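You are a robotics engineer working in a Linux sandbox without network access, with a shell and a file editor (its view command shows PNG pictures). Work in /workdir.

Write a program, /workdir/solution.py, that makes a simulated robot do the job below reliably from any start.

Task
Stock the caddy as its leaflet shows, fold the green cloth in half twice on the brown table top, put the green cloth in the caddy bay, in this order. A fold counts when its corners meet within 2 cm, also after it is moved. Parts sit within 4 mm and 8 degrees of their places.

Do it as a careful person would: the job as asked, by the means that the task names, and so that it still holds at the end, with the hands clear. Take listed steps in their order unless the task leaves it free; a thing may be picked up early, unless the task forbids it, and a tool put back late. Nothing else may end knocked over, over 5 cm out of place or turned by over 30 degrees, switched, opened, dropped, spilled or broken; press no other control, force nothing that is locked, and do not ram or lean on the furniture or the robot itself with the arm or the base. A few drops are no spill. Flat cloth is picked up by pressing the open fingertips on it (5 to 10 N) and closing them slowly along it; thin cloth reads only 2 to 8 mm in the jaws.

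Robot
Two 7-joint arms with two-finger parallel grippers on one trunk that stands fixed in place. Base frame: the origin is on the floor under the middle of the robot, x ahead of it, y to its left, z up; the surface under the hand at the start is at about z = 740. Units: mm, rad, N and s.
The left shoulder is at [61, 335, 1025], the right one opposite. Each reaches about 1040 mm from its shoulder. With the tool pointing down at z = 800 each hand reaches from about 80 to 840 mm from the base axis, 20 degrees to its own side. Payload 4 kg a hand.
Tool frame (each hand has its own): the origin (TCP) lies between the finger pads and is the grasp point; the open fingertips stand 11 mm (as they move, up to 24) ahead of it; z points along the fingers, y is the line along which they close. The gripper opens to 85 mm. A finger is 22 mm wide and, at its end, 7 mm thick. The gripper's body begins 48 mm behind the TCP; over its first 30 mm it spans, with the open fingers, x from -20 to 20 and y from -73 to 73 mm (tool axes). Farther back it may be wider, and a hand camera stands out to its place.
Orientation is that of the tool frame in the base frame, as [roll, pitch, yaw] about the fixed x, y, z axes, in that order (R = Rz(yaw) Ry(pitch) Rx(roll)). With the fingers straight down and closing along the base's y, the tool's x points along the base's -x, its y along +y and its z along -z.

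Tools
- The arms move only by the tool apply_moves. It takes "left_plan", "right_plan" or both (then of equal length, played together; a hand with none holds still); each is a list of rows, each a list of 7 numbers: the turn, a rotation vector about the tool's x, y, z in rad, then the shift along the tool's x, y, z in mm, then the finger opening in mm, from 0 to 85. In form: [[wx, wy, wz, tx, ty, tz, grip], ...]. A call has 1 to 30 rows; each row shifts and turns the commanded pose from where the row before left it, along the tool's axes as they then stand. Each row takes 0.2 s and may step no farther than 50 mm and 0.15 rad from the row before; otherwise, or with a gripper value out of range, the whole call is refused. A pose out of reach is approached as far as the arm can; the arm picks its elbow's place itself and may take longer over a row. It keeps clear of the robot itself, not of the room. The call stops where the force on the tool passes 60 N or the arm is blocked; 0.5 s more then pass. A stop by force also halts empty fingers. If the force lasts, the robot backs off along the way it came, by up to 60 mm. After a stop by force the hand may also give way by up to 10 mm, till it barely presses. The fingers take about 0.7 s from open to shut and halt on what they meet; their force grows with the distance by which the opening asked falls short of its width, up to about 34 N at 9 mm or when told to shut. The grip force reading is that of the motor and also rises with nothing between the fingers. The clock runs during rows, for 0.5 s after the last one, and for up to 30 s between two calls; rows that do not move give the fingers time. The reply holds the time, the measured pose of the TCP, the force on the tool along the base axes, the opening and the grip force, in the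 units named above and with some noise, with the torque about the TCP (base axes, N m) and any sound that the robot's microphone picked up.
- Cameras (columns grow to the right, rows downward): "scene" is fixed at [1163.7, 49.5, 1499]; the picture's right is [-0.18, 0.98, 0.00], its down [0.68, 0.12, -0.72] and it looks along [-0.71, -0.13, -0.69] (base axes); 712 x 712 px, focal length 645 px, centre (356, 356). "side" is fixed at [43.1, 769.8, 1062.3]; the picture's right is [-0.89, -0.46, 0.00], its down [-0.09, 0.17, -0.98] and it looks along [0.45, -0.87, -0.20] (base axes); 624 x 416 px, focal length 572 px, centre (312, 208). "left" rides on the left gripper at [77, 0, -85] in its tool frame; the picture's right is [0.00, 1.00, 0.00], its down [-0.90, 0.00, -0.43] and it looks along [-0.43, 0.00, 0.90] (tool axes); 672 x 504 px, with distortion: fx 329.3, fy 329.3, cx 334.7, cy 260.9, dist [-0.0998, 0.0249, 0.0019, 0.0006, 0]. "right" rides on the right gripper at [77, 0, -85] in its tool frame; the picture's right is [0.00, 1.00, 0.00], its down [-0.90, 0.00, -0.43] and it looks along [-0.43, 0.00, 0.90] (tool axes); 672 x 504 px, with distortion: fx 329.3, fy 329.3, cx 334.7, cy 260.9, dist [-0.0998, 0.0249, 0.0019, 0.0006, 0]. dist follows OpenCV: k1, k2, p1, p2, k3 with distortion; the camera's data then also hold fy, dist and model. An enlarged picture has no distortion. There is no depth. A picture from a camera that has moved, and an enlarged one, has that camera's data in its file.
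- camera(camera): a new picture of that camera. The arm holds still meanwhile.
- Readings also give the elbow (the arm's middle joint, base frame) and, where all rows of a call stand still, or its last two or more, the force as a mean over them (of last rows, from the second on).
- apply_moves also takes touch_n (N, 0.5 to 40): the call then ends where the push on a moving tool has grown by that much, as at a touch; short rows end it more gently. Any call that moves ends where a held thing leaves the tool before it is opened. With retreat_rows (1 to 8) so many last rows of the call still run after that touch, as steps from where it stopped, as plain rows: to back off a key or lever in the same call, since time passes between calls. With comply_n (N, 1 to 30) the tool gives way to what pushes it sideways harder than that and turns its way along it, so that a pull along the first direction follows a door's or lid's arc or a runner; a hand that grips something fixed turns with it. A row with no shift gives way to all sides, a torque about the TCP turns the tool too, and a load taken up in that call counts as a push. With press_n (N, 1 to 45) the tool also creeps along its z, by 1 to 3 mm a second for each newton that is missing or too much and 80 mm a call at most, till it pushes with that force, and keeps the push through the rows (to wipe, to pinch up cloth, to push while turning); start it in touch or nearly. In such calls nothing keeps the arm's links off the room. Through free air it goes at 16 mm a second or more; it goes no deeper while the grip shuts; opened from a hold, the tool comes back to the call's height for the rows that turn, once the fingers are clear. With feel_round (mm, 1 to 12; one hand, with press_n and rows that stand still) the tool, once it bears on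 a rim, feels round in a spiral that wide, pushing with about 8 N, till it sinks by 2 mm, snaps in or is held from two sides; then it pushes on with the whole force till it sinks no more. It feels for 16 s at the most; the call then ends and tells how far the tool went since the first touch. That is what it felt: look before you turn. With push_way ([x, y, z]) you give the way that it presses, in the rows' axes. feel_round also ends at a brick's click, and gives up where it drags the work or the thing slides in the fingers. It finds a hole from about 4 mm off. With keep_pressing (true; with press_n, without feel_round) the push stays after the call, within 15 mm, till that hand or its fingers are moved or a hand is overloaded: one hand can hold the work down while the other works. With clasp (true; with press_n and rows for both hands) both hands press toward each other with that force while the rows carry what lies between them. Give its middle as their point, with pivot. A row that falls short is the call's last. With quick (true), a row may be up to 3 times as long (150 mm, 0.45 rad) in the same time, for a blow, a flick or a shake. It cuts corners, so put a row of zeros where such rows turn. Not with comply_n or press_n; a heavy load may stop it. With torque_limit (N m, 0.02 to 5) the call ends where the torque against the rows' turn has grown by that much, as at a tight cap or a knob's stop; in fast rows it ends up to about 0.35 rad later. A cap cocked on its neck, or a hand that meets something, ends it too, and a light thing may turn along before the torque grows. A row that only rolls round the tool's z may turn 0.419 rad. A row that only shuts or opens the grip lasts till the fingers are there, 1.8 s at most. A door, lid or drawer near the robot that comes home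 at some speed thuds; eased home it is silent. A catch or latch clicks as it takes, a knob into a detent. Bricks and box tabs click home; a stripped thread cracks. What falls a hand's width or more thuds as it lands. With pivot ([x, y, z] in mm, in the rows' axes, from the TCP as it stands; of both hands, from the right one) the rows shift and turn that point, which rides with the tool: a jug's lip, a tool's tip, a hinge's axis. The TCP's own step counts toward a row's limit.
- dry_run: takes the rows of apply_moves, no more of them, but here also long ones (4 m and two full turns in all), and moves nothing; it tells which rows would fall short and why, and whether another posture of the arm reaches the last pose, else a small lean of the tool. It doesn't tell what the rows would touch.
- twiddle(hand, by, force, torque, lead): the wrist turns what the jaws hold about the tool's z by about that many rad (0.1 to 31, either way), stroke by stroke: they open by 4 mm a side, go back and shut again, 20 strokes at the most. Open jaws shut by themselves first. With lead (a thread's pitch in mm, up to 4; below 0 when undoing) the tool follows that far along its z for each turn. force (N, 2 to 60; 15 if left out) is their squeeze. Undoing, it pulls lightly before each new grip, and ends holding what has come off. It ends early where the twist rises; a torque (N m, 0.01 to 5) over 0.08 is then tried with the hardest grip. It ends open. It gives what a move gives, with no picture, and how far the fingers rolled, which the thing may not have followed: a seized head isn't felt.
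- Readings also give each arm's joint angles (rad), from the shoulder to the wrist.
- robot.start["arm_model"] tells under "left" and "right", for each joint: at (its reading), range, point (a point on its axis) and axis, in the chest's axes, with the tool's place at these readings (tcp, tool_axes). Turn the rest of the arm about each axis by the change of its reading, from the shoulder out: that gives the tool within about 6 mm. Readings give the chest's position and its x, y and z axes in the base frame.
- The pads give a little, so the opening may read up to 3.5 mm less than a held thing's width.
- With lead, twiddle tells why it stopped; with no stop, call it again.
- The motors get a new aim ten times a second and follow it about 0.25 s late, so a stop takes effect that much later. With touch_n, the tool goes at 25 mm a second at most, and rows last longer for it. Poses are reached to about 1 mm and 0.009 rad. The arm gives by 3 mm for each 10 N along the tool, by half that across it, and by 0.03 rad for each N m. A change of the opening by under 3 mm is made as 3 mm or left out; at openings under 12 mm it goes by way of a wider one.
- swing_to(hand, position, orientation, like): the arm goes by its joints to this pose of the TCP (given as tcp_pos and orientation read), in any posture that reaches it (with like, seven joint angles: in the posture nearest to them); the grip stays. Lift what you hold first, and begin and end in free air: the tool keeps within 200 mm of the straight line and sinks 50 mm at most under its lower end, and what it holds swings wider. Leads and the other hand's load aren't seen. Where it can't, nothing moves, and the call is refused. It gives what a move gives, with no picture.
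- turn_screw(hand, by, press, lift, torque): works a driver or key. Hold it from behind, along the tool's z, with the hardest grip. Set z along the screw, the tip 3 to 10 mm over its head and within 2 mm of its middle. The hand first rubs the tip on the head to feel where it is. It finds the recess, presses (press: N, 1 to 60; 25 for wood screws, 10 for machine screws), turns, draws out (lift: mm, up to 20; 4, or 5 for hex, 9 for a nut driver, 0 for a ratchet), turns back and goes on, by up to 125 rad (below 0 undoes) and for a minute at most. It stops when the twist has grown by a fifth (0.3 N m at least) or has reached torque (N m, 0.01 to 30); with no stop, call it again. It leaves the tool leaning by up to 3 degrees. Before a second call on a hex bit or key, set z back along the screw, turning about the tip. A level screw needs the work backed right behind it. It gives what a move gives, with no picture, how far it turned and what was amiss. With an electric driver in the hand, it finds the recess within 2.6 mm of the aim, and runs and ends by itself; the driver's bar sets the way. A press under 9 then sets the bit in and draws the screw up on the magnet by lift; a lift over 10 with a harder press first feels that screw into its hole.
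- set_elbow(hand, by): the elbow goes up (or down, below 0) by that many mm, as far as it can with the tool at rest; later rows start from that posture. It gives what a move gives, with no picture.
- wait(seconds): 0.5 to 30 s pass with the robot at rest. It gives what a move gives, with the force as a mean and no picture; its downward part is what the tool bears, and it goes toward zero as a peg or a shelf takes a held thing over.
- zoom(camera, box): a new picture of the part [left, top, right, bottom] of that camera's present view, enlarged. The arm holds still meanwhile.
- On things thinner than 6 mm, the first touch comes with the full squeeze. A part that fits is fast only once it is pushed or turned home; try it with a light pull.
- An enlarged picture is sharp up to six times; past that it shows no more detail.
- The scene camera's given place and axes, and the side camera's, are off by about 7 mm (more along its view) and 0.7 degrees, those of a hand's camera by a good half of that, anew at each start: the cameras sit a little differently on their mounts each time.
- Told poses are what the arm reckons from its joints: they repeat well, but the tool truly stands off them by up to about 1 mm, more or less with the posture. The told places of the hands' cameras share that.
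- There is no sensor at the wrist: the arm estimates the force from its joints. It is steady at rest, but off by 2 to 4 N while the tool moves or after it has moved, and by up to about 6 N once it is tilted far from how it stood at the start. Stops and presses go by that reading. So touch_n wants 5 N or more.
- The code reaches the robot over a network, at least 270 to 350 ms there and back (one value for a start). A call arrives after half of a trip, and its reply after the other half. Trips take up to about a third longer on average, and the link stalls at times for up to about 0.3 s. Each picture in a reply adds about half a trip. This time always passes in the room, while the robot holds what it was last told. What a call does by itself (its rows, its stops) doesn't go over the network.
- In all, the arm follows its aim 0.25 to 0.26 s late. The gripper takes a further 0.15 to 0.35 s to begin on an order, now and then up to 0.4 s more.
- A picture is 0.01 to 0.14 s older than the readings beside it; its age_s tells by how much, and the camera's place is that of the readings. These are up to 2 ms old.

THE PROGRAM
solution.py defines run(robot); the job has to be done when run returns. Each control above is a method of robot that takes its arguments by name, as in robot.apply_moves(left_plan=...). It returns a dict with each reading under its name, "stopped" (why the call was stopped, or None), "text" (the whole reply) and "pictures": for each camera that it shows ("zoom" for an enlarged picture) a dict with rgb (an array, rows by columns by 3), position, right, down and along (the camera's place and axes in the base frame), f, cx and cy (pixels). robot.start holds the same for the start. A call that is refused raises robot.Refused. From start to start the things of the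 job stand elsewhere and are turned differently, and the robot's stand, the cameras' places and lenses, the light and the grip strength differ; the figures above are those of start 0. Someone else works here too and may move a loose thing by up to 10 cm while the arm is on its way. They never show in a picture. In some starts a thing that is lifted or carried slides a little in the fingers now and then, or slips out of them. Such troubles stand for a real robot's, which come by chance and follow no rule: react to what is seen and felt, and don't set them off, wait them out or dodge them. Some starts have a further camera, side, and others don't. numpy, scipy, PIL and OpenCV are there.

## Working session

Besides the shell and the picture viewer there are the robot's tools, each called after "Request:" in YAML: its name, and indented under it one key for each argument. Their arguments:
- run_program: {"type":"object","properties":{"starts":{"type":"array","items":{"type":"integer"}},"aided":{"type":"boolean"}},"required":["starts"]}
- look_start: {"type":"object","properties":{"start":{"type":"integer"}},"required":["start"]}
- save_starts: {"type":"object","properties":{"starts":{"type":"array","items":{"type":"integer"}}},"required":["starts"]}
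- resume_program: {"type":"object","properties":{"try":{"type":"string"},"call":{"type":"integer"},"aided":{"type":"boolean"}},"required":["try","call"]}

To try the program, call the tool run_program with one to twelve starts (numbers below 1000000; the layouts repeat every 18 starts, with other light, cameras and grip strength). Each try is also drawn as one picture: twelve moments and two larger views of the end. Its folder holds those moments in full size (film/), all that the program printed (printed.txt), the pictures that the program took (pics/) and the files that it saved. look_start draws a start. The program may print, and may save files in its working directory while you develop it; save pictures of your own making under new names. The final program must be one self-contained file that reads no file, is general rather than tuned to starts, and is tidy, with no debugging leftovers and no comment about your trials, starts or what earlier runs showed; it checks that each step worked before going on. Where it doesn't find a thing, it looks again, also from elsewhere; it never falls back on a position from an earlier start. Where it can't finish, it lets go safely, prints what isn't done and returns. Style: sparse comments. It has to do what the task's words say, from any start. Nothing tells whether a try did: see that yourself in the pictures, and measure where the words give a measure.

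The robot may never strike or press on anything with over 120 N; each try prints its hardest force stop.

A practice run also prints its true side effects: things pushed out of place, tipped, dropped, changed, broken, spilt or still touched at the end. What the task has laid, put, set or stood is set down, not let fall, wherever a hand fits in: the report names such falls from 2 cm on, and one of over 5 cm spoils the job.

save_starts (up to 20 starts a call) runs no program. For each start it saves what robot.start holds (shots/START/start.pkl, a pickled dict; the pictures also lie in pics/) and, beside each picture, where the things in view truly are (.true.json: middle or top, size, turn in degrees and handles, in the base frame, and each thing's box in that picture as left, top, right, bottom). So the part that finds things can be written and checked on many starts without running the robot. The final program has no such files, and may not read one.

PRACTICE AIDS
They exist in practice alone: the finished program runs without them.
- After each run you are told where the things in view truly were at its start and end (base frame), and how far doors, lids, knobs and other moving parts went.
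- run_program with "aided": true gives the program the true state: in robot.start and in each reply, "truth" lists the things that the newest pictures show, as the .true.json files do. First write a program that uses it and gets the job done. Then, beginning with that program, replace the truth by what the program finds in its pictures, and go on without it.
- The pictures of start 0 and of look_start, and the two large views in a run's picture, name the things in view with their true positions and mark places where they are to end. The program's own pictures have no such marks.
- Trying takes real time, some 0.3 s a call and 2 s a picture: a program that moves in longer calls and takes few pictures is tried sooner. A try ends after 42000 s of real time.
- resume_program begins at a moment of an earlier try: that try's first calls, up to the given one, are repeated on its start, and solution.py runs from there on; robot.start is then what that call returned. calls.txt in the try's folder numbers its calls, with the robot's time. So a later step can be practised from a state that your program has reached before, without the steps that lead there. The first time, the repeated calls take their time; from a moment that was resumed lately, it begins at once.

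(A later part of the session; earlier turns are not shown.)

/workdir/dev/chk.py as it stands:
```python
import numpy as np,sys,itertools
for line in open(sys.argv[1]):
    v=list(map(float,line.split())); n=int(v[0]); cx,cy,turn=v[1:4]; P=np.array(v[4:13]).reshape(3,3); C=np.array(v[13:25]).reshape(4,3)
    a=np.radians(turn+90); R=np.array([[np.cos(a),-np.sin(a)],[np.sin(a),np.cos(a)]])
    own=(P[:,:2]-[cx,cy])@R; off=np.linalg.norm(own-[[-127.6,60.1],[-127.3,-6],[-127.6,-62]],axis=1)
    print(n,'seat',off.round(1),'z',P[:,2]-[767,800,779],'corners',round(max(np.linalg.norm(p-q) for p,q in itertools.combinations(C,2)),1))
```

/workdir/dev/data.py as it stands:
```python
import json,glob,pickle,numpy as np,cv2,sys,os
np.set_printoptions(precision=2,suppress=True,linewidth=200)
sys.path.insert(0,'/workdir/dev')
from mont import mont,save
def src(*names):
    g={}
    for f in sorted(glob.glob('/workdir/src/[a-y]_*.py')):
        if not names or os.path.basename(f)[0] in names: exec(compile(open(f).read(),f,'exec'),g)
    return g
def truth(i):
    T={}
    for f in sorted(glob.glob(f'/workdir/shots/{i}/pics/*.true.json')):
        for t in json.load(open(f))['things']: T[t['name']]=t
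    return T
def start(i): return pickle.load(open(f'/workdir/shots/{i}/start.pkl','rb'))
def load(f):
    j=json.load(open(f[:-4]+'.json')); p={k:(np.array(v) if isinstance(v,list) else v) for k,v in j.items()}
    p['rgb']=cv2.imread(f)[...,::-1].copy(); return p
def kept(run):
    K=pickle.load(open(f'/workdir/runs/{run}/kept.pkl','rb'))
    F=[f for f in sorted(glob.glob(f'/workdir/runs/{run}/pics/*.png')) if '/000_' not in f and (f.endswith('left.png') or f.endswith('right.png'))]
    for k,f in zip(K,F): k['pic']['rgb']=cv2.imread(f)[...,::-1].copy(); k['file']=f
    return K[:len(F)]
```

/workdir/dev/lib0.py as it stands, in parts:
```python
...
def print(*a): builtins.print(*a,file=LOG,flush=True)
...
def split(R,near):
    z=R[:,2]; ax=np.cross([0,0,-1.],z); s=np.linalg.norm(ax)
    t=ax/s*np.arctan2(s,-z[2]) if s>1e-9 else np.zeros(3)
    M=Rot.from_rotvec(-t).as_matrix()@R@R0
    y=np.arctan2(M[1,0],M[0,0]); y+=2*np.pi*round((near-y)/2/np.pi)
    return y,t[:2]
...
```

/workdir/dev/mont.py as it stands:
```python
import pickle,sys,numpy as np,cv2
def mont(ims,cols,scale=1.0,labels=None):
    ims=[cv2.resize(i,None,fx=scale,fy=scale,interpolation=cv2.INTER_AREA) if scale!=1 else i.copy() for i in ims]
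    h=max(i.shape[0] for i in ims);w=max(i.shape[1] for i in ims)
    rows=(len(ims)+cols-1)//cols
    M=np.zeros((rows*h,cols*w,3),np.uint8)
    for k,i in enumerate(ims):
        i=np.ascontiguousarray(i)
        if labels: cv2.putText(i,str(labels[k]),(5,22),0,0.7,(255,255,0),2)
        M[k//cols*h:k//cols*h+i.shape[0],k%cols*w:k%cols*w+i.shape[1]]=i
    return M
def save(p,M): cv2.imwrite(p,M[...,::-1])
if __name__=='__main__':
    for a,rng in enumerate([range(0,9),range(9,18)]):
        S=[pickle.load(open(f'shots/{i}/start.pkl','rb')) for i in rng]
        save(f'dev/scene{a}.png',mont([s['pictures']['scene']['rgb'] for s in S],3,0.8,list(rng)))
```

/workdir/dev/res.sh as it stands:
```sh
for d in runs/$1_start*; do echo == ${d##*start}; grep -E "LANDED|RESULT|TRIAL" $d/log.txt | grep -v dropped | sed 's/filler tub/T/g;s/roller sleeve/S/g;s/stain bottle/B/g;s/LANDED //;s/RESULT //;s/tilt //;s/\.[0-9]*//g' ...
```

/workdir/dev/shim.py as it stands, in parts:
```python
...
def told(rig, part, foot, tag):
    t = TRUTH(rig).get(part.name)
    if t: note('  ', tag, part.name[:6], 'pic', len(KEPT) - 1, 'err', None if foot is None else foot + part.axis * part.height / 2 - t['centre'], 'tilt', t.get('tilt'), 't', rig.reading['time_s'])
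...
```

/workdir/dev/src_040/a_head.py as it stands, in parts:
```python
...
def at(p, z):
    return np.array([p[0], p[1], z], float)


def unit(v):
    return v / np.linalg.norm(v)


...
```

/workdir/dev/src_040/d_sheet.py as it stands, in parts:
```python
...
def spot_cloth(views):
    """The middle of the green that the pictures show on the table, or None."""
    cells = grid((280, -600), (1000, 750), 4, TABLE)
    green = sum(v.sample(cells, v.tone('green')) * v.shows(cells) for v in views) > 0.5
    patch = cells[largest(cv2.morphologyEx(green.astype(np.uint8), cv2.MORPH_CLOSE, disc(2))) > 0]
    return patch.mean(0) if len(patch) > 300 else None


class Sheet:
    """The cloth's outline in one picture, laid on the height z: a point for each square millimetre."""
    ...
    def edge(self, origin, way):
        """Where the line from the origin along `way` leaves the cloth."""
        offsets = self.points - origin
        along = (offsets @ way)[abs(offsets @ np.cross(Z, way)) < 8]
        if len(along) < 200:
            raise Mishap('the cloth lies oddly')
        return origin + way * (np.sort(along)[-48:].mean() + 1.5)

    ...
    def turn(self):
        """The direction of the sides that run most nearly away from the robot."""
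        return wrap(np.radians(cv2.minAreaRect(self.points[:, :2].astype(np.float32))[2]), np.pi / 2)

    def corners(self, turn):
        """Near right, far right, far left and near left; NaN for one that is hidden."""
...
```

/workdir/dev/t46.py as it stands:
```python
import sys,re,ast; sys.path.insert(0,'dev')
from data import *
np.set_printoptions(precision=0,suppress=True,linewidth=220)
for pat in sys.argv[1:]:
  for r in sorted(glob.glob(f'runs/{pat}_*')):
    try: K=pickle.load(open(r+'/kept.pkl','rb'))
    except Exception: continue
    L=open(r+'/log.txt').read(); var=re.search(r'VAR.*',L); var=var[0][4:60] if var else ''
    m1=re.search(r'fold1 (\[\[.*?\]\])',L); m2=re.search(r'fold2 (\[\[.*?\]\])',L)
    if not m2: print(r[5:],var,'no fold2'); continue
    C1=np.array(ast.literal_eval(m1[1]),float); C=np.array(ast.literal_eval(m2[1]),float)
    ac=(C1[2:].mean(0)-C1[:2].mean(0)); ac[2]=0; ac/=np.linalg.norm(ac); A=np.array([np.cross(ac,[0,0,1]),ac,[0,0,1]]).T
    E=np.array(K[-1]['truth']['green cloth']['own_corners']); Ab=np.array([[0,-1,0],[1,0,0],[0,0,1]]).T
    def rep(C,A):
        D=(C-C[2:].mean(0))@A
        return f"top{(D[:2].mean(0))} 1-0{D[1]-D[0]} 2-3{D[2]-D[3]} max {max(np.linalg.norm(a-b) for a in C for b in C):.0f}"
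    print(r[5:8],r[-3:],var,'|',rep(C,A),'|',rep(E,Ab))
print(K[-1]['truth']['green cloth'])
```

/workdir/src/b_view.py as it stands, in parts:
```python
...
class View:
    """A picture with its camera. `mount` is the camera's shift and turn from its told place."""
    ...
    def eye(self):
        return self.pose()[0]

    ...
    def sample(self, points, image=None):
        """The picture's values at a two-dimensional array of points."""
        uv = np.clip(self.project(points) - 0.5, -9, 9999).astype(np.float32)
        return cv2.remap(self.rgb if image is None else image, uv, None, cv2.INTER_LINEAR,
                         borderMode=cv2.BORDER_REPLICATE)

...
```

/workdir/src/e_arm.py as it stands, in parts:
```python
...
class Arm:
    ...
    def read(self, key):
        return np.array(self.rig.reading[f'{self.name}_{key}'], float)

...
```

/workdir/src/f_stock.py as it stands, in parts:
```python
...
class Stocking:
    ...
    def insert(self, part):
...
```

View /workdir/dev/a.png

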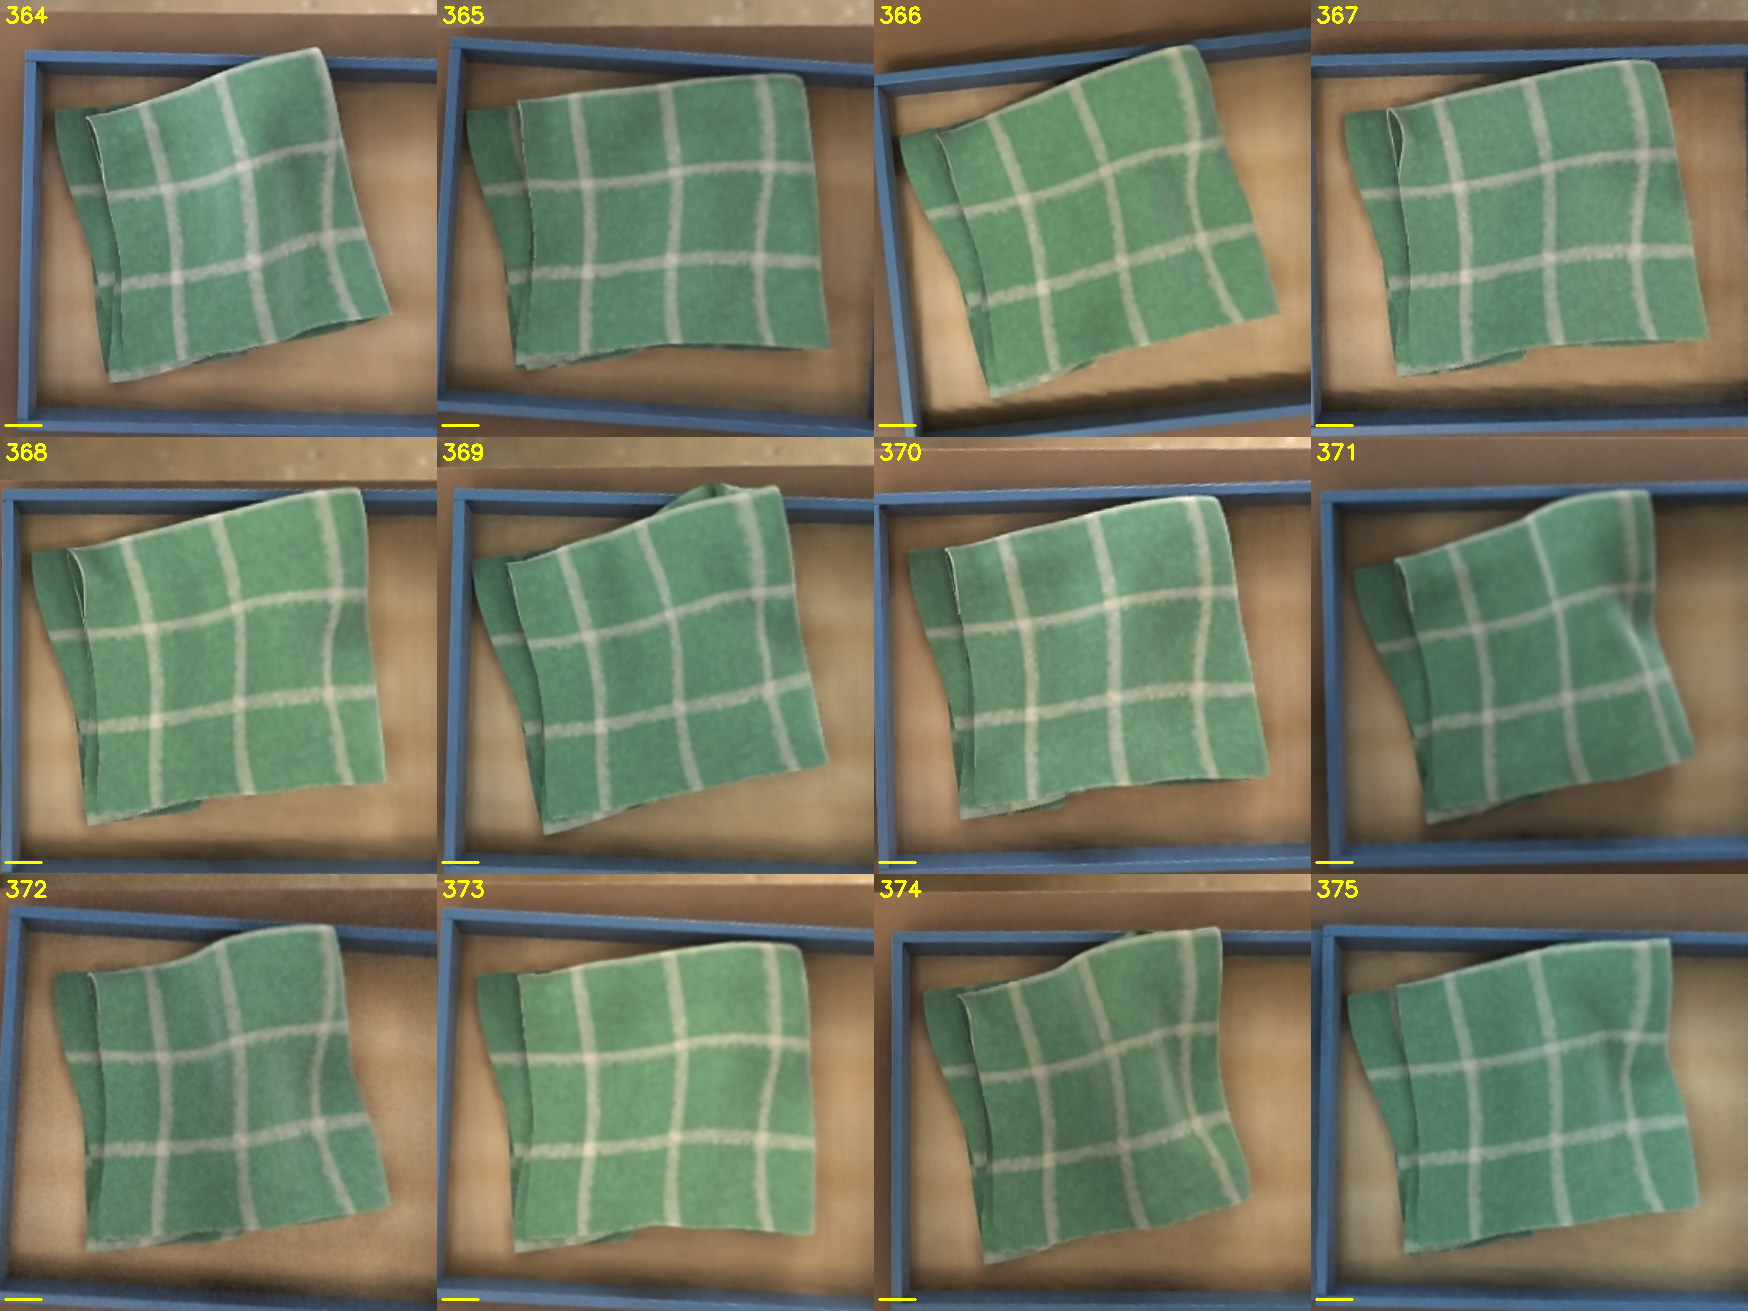

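```bash
cd /workdir; cat dev/shim.py; cat dev/build.sh; cat dev/x13.py 2>/dev/null | head -40; ls dev/x*.py; python3 dev/t46.py 030 031 038 2>&1 | cut -c1-200 | head -50
```

```text
# ---- dev shim
import builtins, time, pickle
np.set_printoptions(precision=1, suppress=True, linewidth=200)
LOG = open('log.txt', 'w'); T0 = time.time(); KEPT = []; _TR = {}
def note(*a): builtins.print(*a, file=LOG, flush=True)
def TRUTH(rig):
    for t in rig.reading.get('truth') or []: _TR[t['name']] = t
    return _TR
def keep(arm, picture):
    KEPT.append(dict(hand=arm.name, pic={k: v for k, v in picture.items() if k != 'rgb'}, mount=arm.mount.copy(), width=arm.width,
                     pos=arm.position, axes=arm.axes, time=arm.rig.reading['time_s'], truth={k: v for k, v in TRUTH(arm.rig).items() if 'mailer' not in k}))
    pickle.dump(KEPT, open('kept.pkl', 'wb'))
def told(rig, part, foot, tag):
    t = TRUTH(rig).get(part.name)
    if t: note('  ', tag, part.name[:6], 'pic', len(KEPT) - 1, 'err', None if foot is None else foot + part.axis * part.height / 2 - t['centre'], 'tilt', t.get('tilt'), 't', rig.reading['time_s'])
LAY={0: [440, 133, 1047], 1: [513, 178, 1006], 2: [452, 84, 1089], 3: [518, 167, 1016], 4: [451, 91, 1085], 5: [507, 197, 997], 6: [376, 18, 991], 7: [498, 218, 982], 8: [450, 91, 1073], 9: [456, 56, 983], 10: [453, 77, 1071], 11: [376, -6, 1084], 12: [534, 100, 1018], 13: [375, 29, 1032], 14: [512, 181, 1012], 15: [432, 159, 1090], 16: [453, 82, 1039], 17: [376, 10, 1022]}
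def layout(robot):
    p=np.array(robot.start['left_tcp_pos']); return min(LAY,key=lambda k:np.linalg.norm(p-LAY[k]))
def true_corners(rig): return np.array(TRUTH(rig)['green cloth']['own_corners'])
def gaps(rig, tag):
    if 'green cloth' not in TRUTH(rig): return note(tag, 't', rig.reading['time_s'])
    C = true_corners(rig); t = TRUTH(rig)['green cloth']
    note(tag, C.astype(int).tolist(), np.array([np.linalg.norm(C[i]-C[j]) for i, j in [(0,1),(3,2),(0,3),(1,2),(0,2),(1,3)]]).round().astype(int), t['top_z'], t['lies_open'], 't', rig.reading['time_s'], 'wall', round(time.time()-T0))
def peek(rig, P, half=170, cam='scene'):
    pic = rig.robot.start['pictures'].get(cam)
    if pic is None: return
    v = View(pic); u = v.project(P); k = half * v.focal[0] / v.local(P)[2]; H, W = pic['rgb'].shape[:2]
    box = [int(max(0, u[0]-k)), int(max(0, u[1]-k)), int(min(W, u[0]+k)), int(min(H, u[1]+k))]
    if box[2] - box[0] > 20 and box[3] - box[1] > 20: rig.robot.zoom(camera=cam, box=box)
CAD = {0:(570,-308),1:(617,-214),2:(559,-338),3:(586,-272),4:(513,-364),5:(610,-221),6:(521,-358),7:(538,-224),8:(556,-333),9:(604,-321),10:(553,-318),11:(550,-361),12:(587,-319),13:(600,-366),14:(668,-265),15:(571,-253),16:(568,-298),17:(545,-367)}
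def layout(rig): return min(CAD, key=lambda k: dist(CAD[k], TRUTH(rig)['blue caddy']['centre']))
def AIDED(rig): return 'green cloth' in TRUTH(rig)
def nadir(arm, p, yaw, tag):
    if not np.isfinite(p).all(): return
    arm.fly(at(p, TABLE + 115) + 77 * heading(yaw), yaw); arm.look(); note(tag, len(KEPT) - 1, p.round(1).tolist())
def flap(rig, tag):
    if AIDED(rig):
        arm = rig.right; note('FLAP', tag, ((true_corners(rig) - arm.position) @ arm.axes - 24 * Z).round().astype(int).tolist())
#!/bin/bash
# build.sh exp.py : dev build
cd /workdir; cat src/[a-y]_*.py dev/shim.py "$@" > solution.py; python3 -m pyflakes solution.py 2>/dev/null | head; python3 -c "compile(open('solution.py').read(),'s','exec')"
_run = run
def run(robot):
    k = layout(Rig(robot)); Folding.INSET = (33, 41)[(k + k // 6) % 2]; note('VAR', k, Folding.INSET)
    _run(robot)
dev/x1.py
dev/x10.py
dev/x11.py
dev/x12.py
dev/x13.py
dev/x14.py
dev/x15.py
dev/x16.py
dev/x2.py
dev/x3.py
dev/x4.py
dev/x5.py
dev/x6.py
dev/x7.py
dev/x8.py
dev/x9.py
030 234 0 {'far': 31, 'extra': 6} | top[-5. -6.  4.] 1-0[ 3. -6.  2.] 2-3[ 4.  7. -1.] max 14 | top[ 6. -0.  4.] 1-0[  5. -10.   2.] 2-3[ 0.  5. -1.] max 12
030 235 1 {'far': 20, 'extra': 6} | top[ 5. -4.  3.] 1-0[24. -3.  5.] 2-3[ 2.  2. -1.] max 24 | top[12.  0.  4.] 1-0[25. -1.  3.] 2-3[ 0.  2. -1.] max 26
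030 236 2 {'far': 31, 'extra': 15} | top[-9.  1.  1.] 1-0[ 6. -4.  3.] 2-3[ 3.  7. -1.] max 13 | top[-3.  3.  2.] 1-0[  5. -11.   5.] 2-3[-1.  7. -1.] max 13
030 237 3 {'far': 20, 'extra': 15} | top[-8. -1.  2.] 1-0[ 6. -4.  5.] 2-3[ 3.  6. -1.] max 13 | top[0. 1. 4.] 1-0[ 9. -6.  2.] 2-3[-1.  6. -1.] max 11
030 238 4 {'far': 31, 'extra': 6} | top[-3. -7.  3.] 1-0[ 5. -0.  5.] 2-3[ 1.  6. -1.] max 12 | top[ 2. -2.  2.] 1-0[ 2. -8.  3.] 2-3[ 0.  6. -2.] max 11
030 239 5 {'far': 20, 'extra': 6} | top[-12.  -5.   1.] 1-0[ 2. -7.  3.] 2-3[ 3.  6. -1.] max 17 | top[-6. -4.  4.] 1-0[  4. -10.   2.] 2-3[-1.  5. -1.] max 12
030 246 12 {'far': 31, 'extra': 15} | top[-3.  2.  3.] 1-0[ 6. -2.  3.] 2-3[ 2.  6. -1.] max 8 | top[4. 8. 2.] 1-0[ 5. -6.  5.] 2-3[-2.  3. -2.] max 13
030 247 13 {'far': 20, 'extra': 15} | top[-3. -7.  4.] 1-0[ 5. -4.  4.] 2-3[ 2.  6. -1.] max 14 | top[4. 0. 3.] 1-0[  6. -10.   4.] 2-3[-1.  4. -2.] max 12
030 248 14 {'far': 31, 'extra': 6} | top[-7. -3.  3.] 1-0[ 5. -4.  3.] 2-3[ 3.  7. -1.] max 11 | top[ 0. -2.  4.] 1-0[ 8. -8.  2.] 2-3[ 0.  5. -1.] max 11
030 249 15 {'far': 20, 'extra': 6} | top[ -7. -13.   3.] 1-0[ 5. -2.  2.] 2-3[ 1.  5. -2.] max 18 | top[ 1. -8.  4.] 1-0[11. -3.  3.] 2-3[-1.  4. -2.] max 15
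030 250 16 {'far': 31, 'extra': 15} | top[-5. -6.  3.] 1-0[8. 0. 5.] 2-3[ 2.  7. -1.] max 14 | top[5. 5. 2.] 1-0[  4. -13.   3.] 2-3[ 0.  5. -2.] max 14
030 251 17 {'far': 20, 'extra': 15} | top[-6. -6.  3.] 1-0[ 4. -4.  5.] 2-3[ 3.  6. -1.] max 14 | top[2. 0. 4.] 1-0[ 7. -9.  2.] 2-3[ 0.  6. -1.] max 12
031 252 0 {'extra': 40, 'out': 12} | top[ -4. -13.   4.] 1-0[9. 3. 6.] 2-3[ 2.  7. -1.] max 21 | top[ 1. -8.  4.] 1-0[  7. -10.   4.] 2-3[-1.  4. -2.] max 17
031 253 1 {'extra': 40, 'out': 12} | top[-7. -8.  2.] 1-0[8. 4. 2.] 2-3[ 2.  4. -1.] max 17 | top[0. 4. 3.] 1-0[6. 2. 2.] 2-3[-1.  5. -2.] max 8
031 254 2 {'extra': 27, 'out': 12} | top[-1.  3.  2.] 1-0[ 7. -5.  3.] 2-3[ 3.  8. -1.] max 10 | top[ 9. 10.  2.] 1-0[  7. -11.   5.] 2-3[-1.  4. -2.] max 18
031 255 3 {'extra': 40, 'out': 5} | top[ -9. -14.   4.] 1-0[9. 6. 6.] 2-3[ 2.  6. -1.] max 25 | top[1. 6. 7.] 1-0[  6. -11.  16.] 2-3[-2.  7. -2.] max 20
031 258 6 {'extra': 27, 'out': 5} | top[ 0. -1.  4.] 1-0[8. 0. 2.] 2-3[ 1.  6. -1.] max 8 | top[ 8. 11.  2.] 1-0[13. -8.  5.] 2-3[-1.  6. -2.] max 18
031 259 7 {'extra': 40, 'out': 12} | top[-1. -4.  3.] 1-0[10.  1.  3.] 2-3[ 1.  5. -1.] max 10 | top[10. 12.  2.] 1-0[  5. -16.   7.] 2-3[-1.  5. -2.] max 23
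031 260 8 {'extra': 27, 'out': 12} | top[-2. -1.  2.] 1-0[7. 0. 3.] 2-3[ 2.  6. -1.] max 8 | top[ 4. 10.  2.] 1-0[ 8. -8.  5.] 2-3[-3.  5. -2.] max 16
031 261 9 {'extra': 40, 'out': 5} | top[-5. -5.  2.] 1-0[7. 0. 4.] 2-3[ 2.  6. -1.] max 13 | top[0. 0. 3.] 1-0[ 6. -1.  2.] 2-3[ 0.  8. -2.] max 8
031 262 10 {'extra': 27, 'out': 5} | top[-6.  2.  3.] 1-0[ 8. -2.  7.] 2-3[ 3.  8. -1.] max 12 | top[ 2. 11.  2.] 1-0[10. -6.  5.] 2-3[-2.  6. -2.] max 18
031 263 11 {'extra': 40, 'out': 12} | top[-5. -9.  2.] 1-0[6. 4. 2.] 2-3[ 2.  5. -1.] max 16 | top[ 0. -2.  2.] 1-0[6. 5. 2.] 2-3[ 0.  6. -1.] max 9
031 271 1 {'extra': 27, 'out': 5} | top[-5. -8.  3.] 1-0[8. 1. 3.] 2-3[ 2.  3. -1.] max 14 | top[2. 0. 3.] 1-0[ 8. -2.  2.] 2-3[ 0.  4. -2.] max 8
031 289 1 {'extra': 40, 'out': 12} | top[-6. -9.  3.] 1-0[9. 2. 1.] 2-3[ 1.  3. -1.] max 17 | top[-4. -4.  3.] 1-0[9. 7. 2.] 2-3[-2.  4. -2.] max 13
038 330 6 41 | top[-8. -3.  2.] 1-0[ 7. -2.  4.] 2-3[ 3.  7. -1.] max 14 | top[-2.  3.  4.] 1-0[10. -4.  2.] 2-3[-1.  6. -1.] max 11
038 331 7 33 | top[ -8. -11.   4.] 1-0[ 6. -0.  3.] 2-3[ 3.  7. -1.] max 19 | top[ 0. -4.  3.] 1-0[ 7. -6.  2.] 2-3[-1.  7. -2.] max 13
038 332 8 41 | top[-5. -7.  2.] 1-0[ 4. -2.  2.] 2-3[ 3.  7. -1.] max 13 | top[5. 0. 2.] 1-0[ 6. -5.  3.] 2-3[-2.  8. -2.] max 12
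038 333 9 33 | top[ -5. -12.   4.] 1-0[ 5. -4.  3.] 2-3[ 2.  5. -2.] max 18 | top[ 5. -8.  4.] 1-0[ 5. -8.  1.] 2-3[-1.  7. -2.] max 19
038 334 10 41 | top[-5. -4.  3.] 1-0[ 5. -3.  3.] 2-3[ 2.  5. -1.] max 11 | top[2. 1. 2.] 1-0[ 6. -8.  3.] 2-3[-2.  6. -2.] max 10
038 335 11 33 | top[-8. -9.  3.] 1-0[ 5. -0.  5.] 2-3[ 3.  7. -1.] max 17 | top[ 4. -2.  4.] 1-0[10. -5.  3.] 2-3[-5.  4. -2.] max 14
038 336 12 33 | top[-9.  1.  4.] 1-0[ 4. -1.  2.] 2-3[ 2.  6. -1.] max 12 | top[-4. -2.  4.] 1-0[ 7. -3.  2.] 2-3[ 0.  8. -1.] max 9
038_start337 13 41 no fold2
038 338 14 33 | top[-5. -4.  2.] 1-0[ 3. -5.  2.] 2-3[ 2.  6. -1.] max 12 | top[4. 1. 6.] 1-0[ 5. -7.  1.] 2-3[-3.  3. -2.] max 11
038 339 15 41 | top[-6. -4.  4.] 1-0[ 6. -2.  2.] 2-3[ 2.  5. -2.] max 12 | top[-2. -6.  3.] 1-0[ 7. -6.  3.] 2-3[ 0.  6. -1.] max 13
038 340 16 33 | top[-9. -8.  2.] 1-0[7. 0. 6.] 2-3[ 2.  7. -1.] max 18 | top[-0.  0.  3.] 1-0[ 7. -6.  2.] 2-3[-2.  6. -2.] max 9
038 341 17 41 | top[-4. -6.  3.] 1-0[ 5. -0.  3.] 2-3[ 3.  7. -1.] max 12 | top[5. 3. 2.] 1-0[ 7. -8.  4.] 2-3[-1.  6. -2.] max 11
{'name': 'green cloth', 'centre': [590.0, -376.0, 755.0], 'corners': [[506.0, -310.0, 752.0], [525.0, -460.0, 763.0], [690.0, -438.0, 747.0], [665.0, -292.0, 748.0]], 'top_z': 774.0, 'own_corners': [[
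```

```bash
cd /workdir; cat > dev/t62.py <<'E'
import sys,re,ast; sys.path.insert(0,'dev')
from data import *
np.set_printoptions(precision=0,suppress=True,linewidth=220)
def rep(C,A):
    D=(C-C[2:].mean(0))@A
    return np.r_[D[:2].mean(0)[:2],max(np.linalg.norm(a-b) for a in C for b in C)]
for pat in sys.argv[1:]:
  for r in sorted(glob.glob(f'runs/{pat}_*')):
    L=open(r+'/log.txt').read(); var=re.search(r'VAR.*',L); var=var[0][4:60] if var else ''
    m1=re.search(r'fold1 (\[\[.*?\]\])',L)
    if 'fold2 ' not in L: print(r[5:],var,'no fold2'); continue
    C1=np.array(ast.literal_eval(m1[1]),float)
    ac=(C1[2:].mean(0)-C1[:2].mean(0)); ac[2]=0; ac/=np.linalg.norm(ac); A=np.array([np.cross(ac,[0,0,1]),ac,[0,0,1]]).T
    Ab=np.array([[0,-1,0],[1,0,0],[0,0,1]]).T; out=[]
    for tag,c in re.findall(r'^(down|fold2|pushed|clamped|laid|bay) (\[\[.*?\]\])',L[L.index('\ndown '):],re.M):
        out.append(f"{tag[:4]}{rep(np.array(ast.literal_eval(c),float),A if tag in('down','fold2') else np.eye(3) if tag in('pushed','clamped') else Ab)}")
    print(r[-3:],var,' '.join(out).replace('.',''))
E
python3 dev/t62.py 038 030
```

```text
330 6 41 down[-3 -8 36] fold[-8 -3 14] push[-6 -1 11] clam[-5  2 13] laid[10  8 32] bay[-2  3 11]
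331 7 33 down[ -1 -12  32] fold[ -8 -11  19] push[ -8 -10  17] clam[-4 -3 12] laid[12  1 34] bay[ 0 -4 13]
332 8 41 down[  1 -12  31] fold[-5 -7 13] push[-5 -3 14] clam[-2 -2 16] laid[16  2 32] bay[ 5  0 12]
333 9 33 down[  1 -17  33] fold[ -5 -12  18] push[ -4 -11  19] clam[-2 -8 16] laid[ -1 -11  17] bay[ 5 -8 19]
334 10 41 down[ 2 -6 27] fold[-5 -4 11] push[-4  1 11] clam[-2  1 14] laid[10  2 31] bay[ 2  1 10]
335 11 33 down[  0 -13  33] fold[-8 -9 17] push[-6 -7 14] clam[-4 -5 15] laid[-2 -7 14] bay[ 4 -2 14]
336 12 33 down[-3 -8 31] fold[-9  1 12] push[-8  0 10] clam[-6  1 17] laid[ 2 -2 14] bay[-4 -2  9]
038_start337 13 41 no fold2
338 14 33 down[ 0 -8 30] fold[-5 -4 12] push[-5 -4 14] clam[-2 -2 13] laid[ 9 -6 21] bay[ 4  1 11]
339 15 41 down[ -2 -10  32] fold[-6 -4 12] push[-6 -4 15] clam[-1 -3 18] laid[11  0 29] bay[-2 -6 13]
340 16 33 down[ -1 -10  32] fold[-9 -8 18] push[-8 -4 13] clam[-3 -1 18] laid[ 8 -4 23] bay[-0  0  9]
341 17 41 down[ 3 -9 29] fold[-4 -6 12] push[-3 -3 12] clam[ 1  2 12] laid[10  3 25] bay[ 5  3 11]
234 0 {'far': 31, 'extra': 6} down[  4 -12  30] fold[-5 -6 14] push[-4 -5 15] clam[ 1 -6 22] laid[26  2 40] bay[ 6 -0 12]
235 1 {'far': 20, 'extra': 6} down[ 11 -13  44] fold[ 5 -4 24] push[ 5 -2 23] clam[ 8 -1 20] laid[12 -0 26] bay[12  0 26]
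236 2 {'far': 31, 'extra': 15} down[-4 -8 32] fold[-9  1 13] push[-8  4 13] clam[-7  4 16] laid[ 9  5 33] bay[-3  3 13]
237 3 {'far': 20, 'extra': 15} down[-3 -8 33] fold[-8 -1 13] push[-6  0 12] clam[-6  2 12] laid[16  3 33] bay[ 0  1 11]
238 4 {'far': 31, 'extra': 6} down[ 9 -4 30] fold[-3 -7 12] push[-5 -6 15] clam[-3 -4 15] laid[ 9  0 28] bay[ 2 -2 11]
239 5 {'far': 20, 'extra': 6} down[ -5 -11  31] fold[-12  -5  17] push[-10  -6  16] clam[-11  -5  19] laid[ 4 -1 26] bay[-6 -4 12]
246 12 {'far': 31, 'extra': 15} down[ 4 -5 28] fold[-3  2  8] push[-2  5 11] clam[-2  5 11] laid[10  8 28] bay[ 4  8 13]
247 13 {'far': 20, 'extra': 15} down[  2 -12  31] fold[-3 -7 14] push[-2 -2 13] clam[-0 -1 13] laid[ 9  0 25] bay[ 4  0 12]
248 14 {'far': 31, 'extra': 6} down[  3 -10  40] fold[-7 -3 11] push[-6 -2 14] clam[-4 -1 16] laid[18 -2 34] bay[ 0 -2 11]
249 15 {'far': 20, 'extra': 6} down[  3 -16  33] fold[ -7 -13  18] push[ -5 -12  18] clam[ -2 -10  19] laid[18 -2 29] bay[ 1 -8 15]
250 16 {'far': 31, 'extra': 15} down[ 4 -6 30] fold[-5 -6 14] push[-2  4 11] clam[ 2  6 15] laid[11  7 27] bay[ 5  5 14]
251 17 {'far': 20, 'extra': 15} down[  3 -11  32] fold[-6 -6 14] push[-4 -2 13] clam[-2  0 13] laid[13  2 34] bay[ 2  0 12]
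```

```bash
cd /workdir; sed -n '/^fold1/,/^fold2/p' runs/038_start333/log.txt | cut -c1-260
```

```text
fold1 [[352, -161, 739], [357, -154, 735], [412, 205, 741], [410, 200, 742]] [  9   5 366 363 371 358] 755.0 0.53 t 152.3 wall 815
seen 2 55474 [-29.   51.1 123.2  45.7 180.7 407.   29.4 417. ]
STEP fold it again t 161.2 wall 843
seen 2 55593 [-28.4  50.8 123.1  46.1 180.9 407.1  29.4 416.7]
  overhang 27.4 0.0
  unmoved 2709 0.99300545 0.0
  jaws 2.9 24.9 [ 1.1 -0.9  3.9] [ 0.1 -0.3  0.3] [-28.6  56.9 -24.5  63.9  33.8 421.2  31.7 416.2] [ -7.1  75.  745.5]
clamped [[354, -160, 755], [358, -153, 753], [412, 205, 741], [410, 200, 742]] [  8   5 365 362 370 357] 755.0 0.53 t 180.2 wall 947
pinch left [ 491.3 -130.4  765. ] F [-2.1 -3.   9.1] w 11.2 24.6
down [[411, 186, 767], [414, 183, 767], [416, 204, 741], [413, 199, 742]] [ 4  6 28 33 32 30] 771.0 0.28 t 197.5 wall 1312
fold2 [[406, 193, 744], [410, 188, 747], [416, 204, 741], [413, 199, 743]] [ 7  6  9 18 15 12] 766.0 0.28 t 204.8 wall 1444
```

```bash
cd /workdir; cat > dev/t63.py <<'E'
import sys,re,ast; sys.path.insert(0,'dev')
from data import *
np.set_printoptions(precision=1,suppress=True,linewidth=220)
R=[]
num=lambda s:np.array(s.split(),float)
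for pat in sys.argv[1:]:
  for r in sorted(glob.glob(f'runs/{pat}_*')):
    L=open(r+'/log.txt').read()
    if '\nfold2 ' not in L: continue
    L=L[L.index('\nfold1 '):L.index('\nfold2 ')+200]
    st=[(t,np.array(ast.literal_eval(c),float)) for t,c in re.findall(r'^(fold1|pushed|clamped|down|fold2) (\[\[.*?\]\])',L,re.M)]
    st=st[:[t for t,_ in st].index('fold2')+1]
    if [t for t,_ in st].count('clamped')>1: continue
    pre,cl,dn,f2=[c for _,c in st[-4:]]
    j=re.search(r'jaws.*\[([^\]]*)\] \[([^\]]*)\]\n',L); own=num(j[1]).reshape(4,2); tip=num(j[2])[:2]
    seen=num(re.findall(r'seen 2 \d+ \[([^\]]*)\]',L[:L.index('jaws')])[-1]).reshape(4,2)
    o=(cl[:,:2]+0.5*np.sign(cl[:,:2])*0-own).mean(0)
    ac=(pre[2:].mean(0)-pre[:2].mean(0))[:2]; ac/=np.linalg.norm(ac); A=np.array([[ac[1],-ac[0]],ac]).T
    P=pre[:,:2]-o
    e0=(seen[0]-P[:2].mean(0))@A; e3=(seen[3]-P[2:].mean(0))@A
    sh=(cl-pre)[:2,:2].mean(0)@A; bt=(f2-pre)[2:,:2].mean(0)@A
    out=(f2[:2].mean(0)-f2[2:].mean(0))[:2]@A; d=(dn[:2].mean(0)-dn[2:].mean(0))[:2]@A
    oh=float(re.findall(r'overhang (\S+)',L[:L.index('jaws')])[-1])
    print(r[5:8],r[-3:],'oh',oh,'z',pre[:2,2],'e0',e0,'e3',e3,'clamp',sh,'bottom',bt,'down',d,'out',out,'resid',round(out[1]-e0[1]-e3[1]+bt[1],1))
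    R.append([oh,*e0,*e3,*sh,*bt,*d,*out,out[1]-e0[1]-e3[1]])
R=np.array(R); print(R.mean(0)); print(R.std(0)); print(np.corrcoef(R.T)[12].round(2)*100)
E
python3 dev/t63.py 038 030
```

```text
038 330 oh 23.8 z [732. 729.] e0 [2.4 1.2] e3 [-2.2  0.4] clamp [-0.6  0.4] bottom [6.7 2.1] down [-2.8 -7.6] out [-8.1 -2.9] resid -2.3
038 331 oh 25.8 z [741. 737.] e0 [-0.1 -4.5] e3 [-0.8 -1.9] clamp [1.8 1.3] bottom [ 5.7 -1.1] down [ -0.6 -12.2] out [ -8.4 -11. ] resid -5.6
038 332 oh 26.1 z [736. 733.] e0 [ 0.9 -2. ] e3 [-1.4  0.2] clamp [1.4 0.7] bottom [4.8 1.8] down [  0.9 -11.5] out [-4.9 -7.4] resid -3.8
038 333 oh 27.4 z [739. 735.] e0 [-1.2 -8.5] e3 [-0.8 -2.5] clamp [1.3 1.2] bottom [ 3.6 -0.4] down [  0.7 -17.1] out [ -4.7 -11.9] resid -1.3
038 334 oh 26.3 z [738. 736.] e0 [ 2.2 -3. ] e3 [1.4 0.9] clamp [2.3 1.4] bottom [ 5.3 -1.7] down [ 2.  -6.3] out [-4.9 -4.3] resid -3.9
038 335 oh 29.1 z [735. 732.] e0 [ 1.  -4.2] e3 [-1.3  0.6] clamp [0.9 0.7] bottom [5.9 1. ] down [  0.1 -12.7] out [-8.1 -9. ] resid -4.4
038 336 oh 25.3 z [737. 733.] e0 [ 1.9 -1.9] e3 [-2.3 -0.2] clamp [1.4 0.7] bottom [ 6.3 -1.5] down [-3.2 -8.1] out [-8.7  0.6] resid 1.2
038 338 oh 26.2 z [737. 735.] e0 [ 0.2 -2.8] e3 [0.6 1.4] clamp [1.3 1.2] bottom [ 6.1 -0. ] down [ 0.3 -8.1] out [-4.9 -4.3] resid -3.0
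038 339 oh 29.4 z [736. 733.] e0 [ 0.8 -4.4] e3 [-1.1  1.4] clamp [1.9 0.8] bottom [7.1 0.2] down [ -2.4 -10. ] out [-5.9 -4. ] resid -0.9
038 340 oh 26.4 z [738. 734.] e0 [ 0.1 -3.7] e3 [-1.2 -1.3] clamp [1.9 0.8] bottom [ 5.9 -2.1] down [-1.  -9.8] out [-8.8 -8.5] resid -5.6
038 341 oh 27.6 z [739. 735.] e0 [ 0.9 -4.1] e3 [1.  0.1] clamp [1.4 0.7] bottom [ 6.4 -2. ] down [ 2.9 -8.6] out [-3.5 -6.2] resid -4.1
030 234 oh 23.9 z [731. 728.] e0 [ 4.3 -1. ] e3 [ 0.7 -1.1] clamp [-0.1  0.5] bottom [4.9 0.9] down [  3.6 -12.1] out [-4.6 -5.9] resid -2.9
030 235 oh 21.1 z [742. 741.] e0 [-9.  -2.9] e3 [-0.8 -1.1] clamp [-1.2  1.9] bottom [ 2.2 -1.3] down [ 11.1 -13.3] out [ 5.  -4.5] resid -1.7
030 236 oh 22.2 z [733. 732.] e0 [ 5.6 -0.7] e3 [ 0.1 -0.2] clamp [0.3 1.1] bottom [ 6.7 -0.4] down [-4.2 -8.3] out [-8.8  1.1] resid 1.6
030 237 oh 24.3 z [735. 731.] e0 [ 2.3 -1.4] e3 [-2.9 -0.9] clamp [1.4 0.7] bottom [8.5 0.9] down [-3.2 -8.1] out [-8.4 -1.4] resid 1.8
030 238 oh 26.8 z [737. 734.] e0 [ 1.8 -2.7] e3 [-0.5  0.3] clamp [1.3 1.2] bottom [-3.1 -8.6] down [ 9.2 -3.6] out [-3.4 -7.1] resid -13.4
030 239 oh 27.2 z [731. 730.] e0 [ 4.  -5.7] e3 [-0.8 -1.2] clamp [1.  0.2] bottom [8.5 0.9] down [ -5.2 -11. ] out [-11.8  -5. ] resid 2.7
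030 246 oh 27.8 z [735. 731.] e0 [ 0.8 -3. ] e3 [-2.1  0.8] clamp [ 1.1 -0.3] bottom [ 3.6 -3.5] down [ 4.4 -5.3] out [-2.9  2.1] resid 0.8
030 247 oh 27.1 z [739. 736.] e0 [ 3.4 -5. ] e3 [2.4 1. ] clamp [0.8 1.2] bottom [ 4.1 -0.3] down [  2.5 -11.8] out [-3.4 -7.2] resid -3.5
030 248 oh 23.3 z [731. 730.] e0 [ 4.2 -0.4] e3 [0.8 0.3] clamp [-0.6  0.4] bottom [4.9 1.3] down [  2.7 -10.2] out [-6.7 -2.6] resid -1.2
030 249 oh 29.8 z [740. 736.] e0 [-2.3 -8.5] e3 [-1.4 -1.6] clamp [1.9 0.8] bottom [ 2.3 -1.7] down [  2.6 -16.3] out [ -6.5 -13.2] resid -4.8
030 250 oh 25.0 z [739. 736.] e0 [ 0.4 -3.1] e3 [ 0.4 -0.7] clamp [1.2 1.7] bottom [ 3.1 -6.6] down [ 4.5 -5.9] out [-4.7 -5.8] resid -8.6
030 251 oh 26.0 z [739. 735.] e0 [ 1.3 -4.2] e3 [ 1.3 -1.9] clamp [2.3 1.4] bottom [4.5 0.2] down [  3.3 -11.1] out [-5.6 -6. ] resid 0.4
[ 26.    1.1  -3.3  -0.5  -0.3   1.1   0.9   5.   -1.    1.2 -10.   -5.8  -5.4  -1.8]
[2.2 2.8 2.3 1.3 1.1 0.9 0.5 2.4 2.5 3.9 3.2 3.2 3.8 2.7]
[-46.  34.  69. -14.  46. -31. -33.  31.   6. -19.  64.  -2. 100.  66.]
```

```bash
cd /workdir; cat > dev/t64.py <<'E'
import sys; sys.path.insert(0,'dev')
from data import *
g=src(); g['note']=lambda *a:None; globals().update(g)
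np.set_printoptions(precision=1,suppress=True,linewidth=220)
for run in ('042_start366','042_start367','042_start371'):
    F=sorted(glob.glob(f'runs/{run}/pics/*left.png'))
    for f in F[1:3]:
        v=View(load(f),None,85); p=spot_cloth([v]); s=Sheet(v,p); C=s.corners(s.turn())
        if not np.isfinite(C).all(): continue
        def prof(a,b,sign):
            d=unit(b-a); n=np.cross(Z,d)*sign
            return np.array([(s.edge(a+(b-a)*t-40*n,n)-a)@n for t in np.linspace(0.05,0.95,11)])
        print(f[-30:], 'right',prof(C[0],C[1],-1),'left',prof(C[3],C[2],1)); print('     near',prof(C[0],C[3],1),'far',prof(C[1],C[2],-1), 'centroid',s.centre-C.mean(0))
E
python3 dev/t64.py
```

```text
042_start366/pics/074_left.png right [  0.2  -5.5 -12.1 -15.4 -13.6 -10.8  -9.9 -10.5  -8.9  -4.9  -0.2] left [ 1.5  2.   4.   8.7 13.  13.1  9.   3.4  0.8  1.1  1.5]
     near [  0.6  -2.9  -7.8  -8.4  -7.7  -8.6 -10.9 -12.1 -11.2  -4.6   0.5] far [ 0.6 -0.4 -1.9  0.8  6.   9.9  9.6  5.8  2.3  1.7  1.9] centroid [4.9 7.2 0. ]
042_start366/pics/077_left.png right [  0.1  -5.3 -12.2 -15.6 -13.7 -10.9  -9.7 -10.4  -8.9  -4.7   0. ] left [ 1.3  1.5  3.9  8.7 13.1 12.6  9.   2.9  0.3  1.1  1.4]
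     near [  0.2  -3.4  -8.5  -9.   -8.1  -8.8 -11.4 -12.8 -11.2  -4.7   0.3] far [ 0.5 -0.5 -2.1  0.7  6.   9.8  9.7  5.5  2.2  2.1  1.8] centroid [5.2 7.1 0. ]
042_start367/pics/073_left.png right [  0.2  -5.1 -11.9 -15.1 -13.2 -10.6  -9.6 -10.1  -9.   -4.9  -0.1] left [ 1.4  2.   3.7  8.4 12.8 12.7  8.9  3.1  0.9  1.4  1.2]
     near [  0.6  -3.   -8.   -9.3  -7.9  -8.8 -11.4 -12.9 -11.7  -5.6  -0.2] far [ 0.8 -0.8 -2.1  0.5  5.8  9.4  9.1  5.1  1.8  1.4  1.5] centroid [5.  6.9 0. ]
042_start367/pics/076_left.png right [ -0.1  -5.5 -12.3 -15.6 -13.6 -10.9  -9.9 -10.9  -9.1  -5.   -0.2] left [ 1.4  1.7  3.9  8.6 12.9 12.5  8.8  3.2  1.4  1.5  1.6]
     near [  0.3  -3.   -7.8  -8.7  -7.5  -8.5 -10.9 -12.7 -11.1  -4.7   0.3] far [ 0.5 -0.4 -2.   0.4  5.8  9.6  9.4  5.4  1.9  1.7  1.8] centroid [5.  7.1 0. ]
042_start371/pics/074_left.png right [  0.4  -5.3 -12.  -15.2 -13.3 -10.5  -9.6 -10.4  -9.   -4.8   0. ] left [ 1.3  1.5  3.9  8.7 12.9 12.7  9.3  3.2  0.9  1.4  1.6]
     near [  0.8  -2.8  -8.1  -8.8  -7.9  -8.7 -11.2 -12.5 -11.2  -4.7   0.5] far [ 0.7 -0.6 -2.1  1.1  6.3  9.8  9.5  5.5  2.   1.7  1.7] centroid [3.9 7.6 0. ]
042_start371/pics/077_left.png right [  0.3  -5.3 -12.  -15.6 -13.5 -10.6  -9.6 -10.5  -9.3  -4.9  -0.2] left [ 1.1  1.5  3.7  8.6 13.  12.5  8.7  3.   0.9  1.5  1.7]
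     near [  0.2  -2.9  -8.2  -9.   -7.8  -8.8 -11.1 -12.7 -11.3  -4.6   0.3] far [ 0.7 -0.4 -2.   0.7  6.2  9.6  9.5  5.6  2.1  1.9  1.9] centroid [4.1 7.5 0. ]
```

```bash
cd /workdir; ls runs/042_start366/pics/*left.png | tail -8; cat > dev/t65.py <<'E'
import sys; sys.path.insert(0,'dev')
from data import *
g=src(); g['note']=lambda *a:None; globals().update(g)
ims=[];lab=[]
for r in sorted(glob.glob(f'runs/{sys.argv[1]}_*')):
    for f in sorted(glob.glob(r+'/pics/*left.png'))[4:]:
        v=View(load(f),None,85); p=spot_cloth([v])
        if p is None or v.told[2]<1000: continue
        try: s=Sheet(v,p,744)
        except Exception: continue
        if 24000<s.area<36000: break
    else: continue
    a,b=np.meshgrid(np.arange(120,-120,-0.55),np.arange(120,-120,-0.55),indexing='ij')
    im=v.sample(at(s.centre,746)+a[...,None]*X+b[...,None]*Y).astype(np.uint8).copy()
    cv2.line(im,(5,425),(41,425),(255,255,0),2)
    ims.append(im); lab.append(r[-3:])
save('dev/a.png',mont(ims,4,1,lab))
E
python3 dev/t65.py 042
```

```text
runs/042_start366/pics/077_left.png
runs/042_start366/pics/080_left.png
runs/042_start366/pics/084_left.png
runs/042_start366/pics/101_left.png
runs/042_start366/pics/103_left.png
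runs/042_start366/pics/129_left.png
runs/042_start366/pics/131_left.png
runs/042_start366/pics/141_left.png
```

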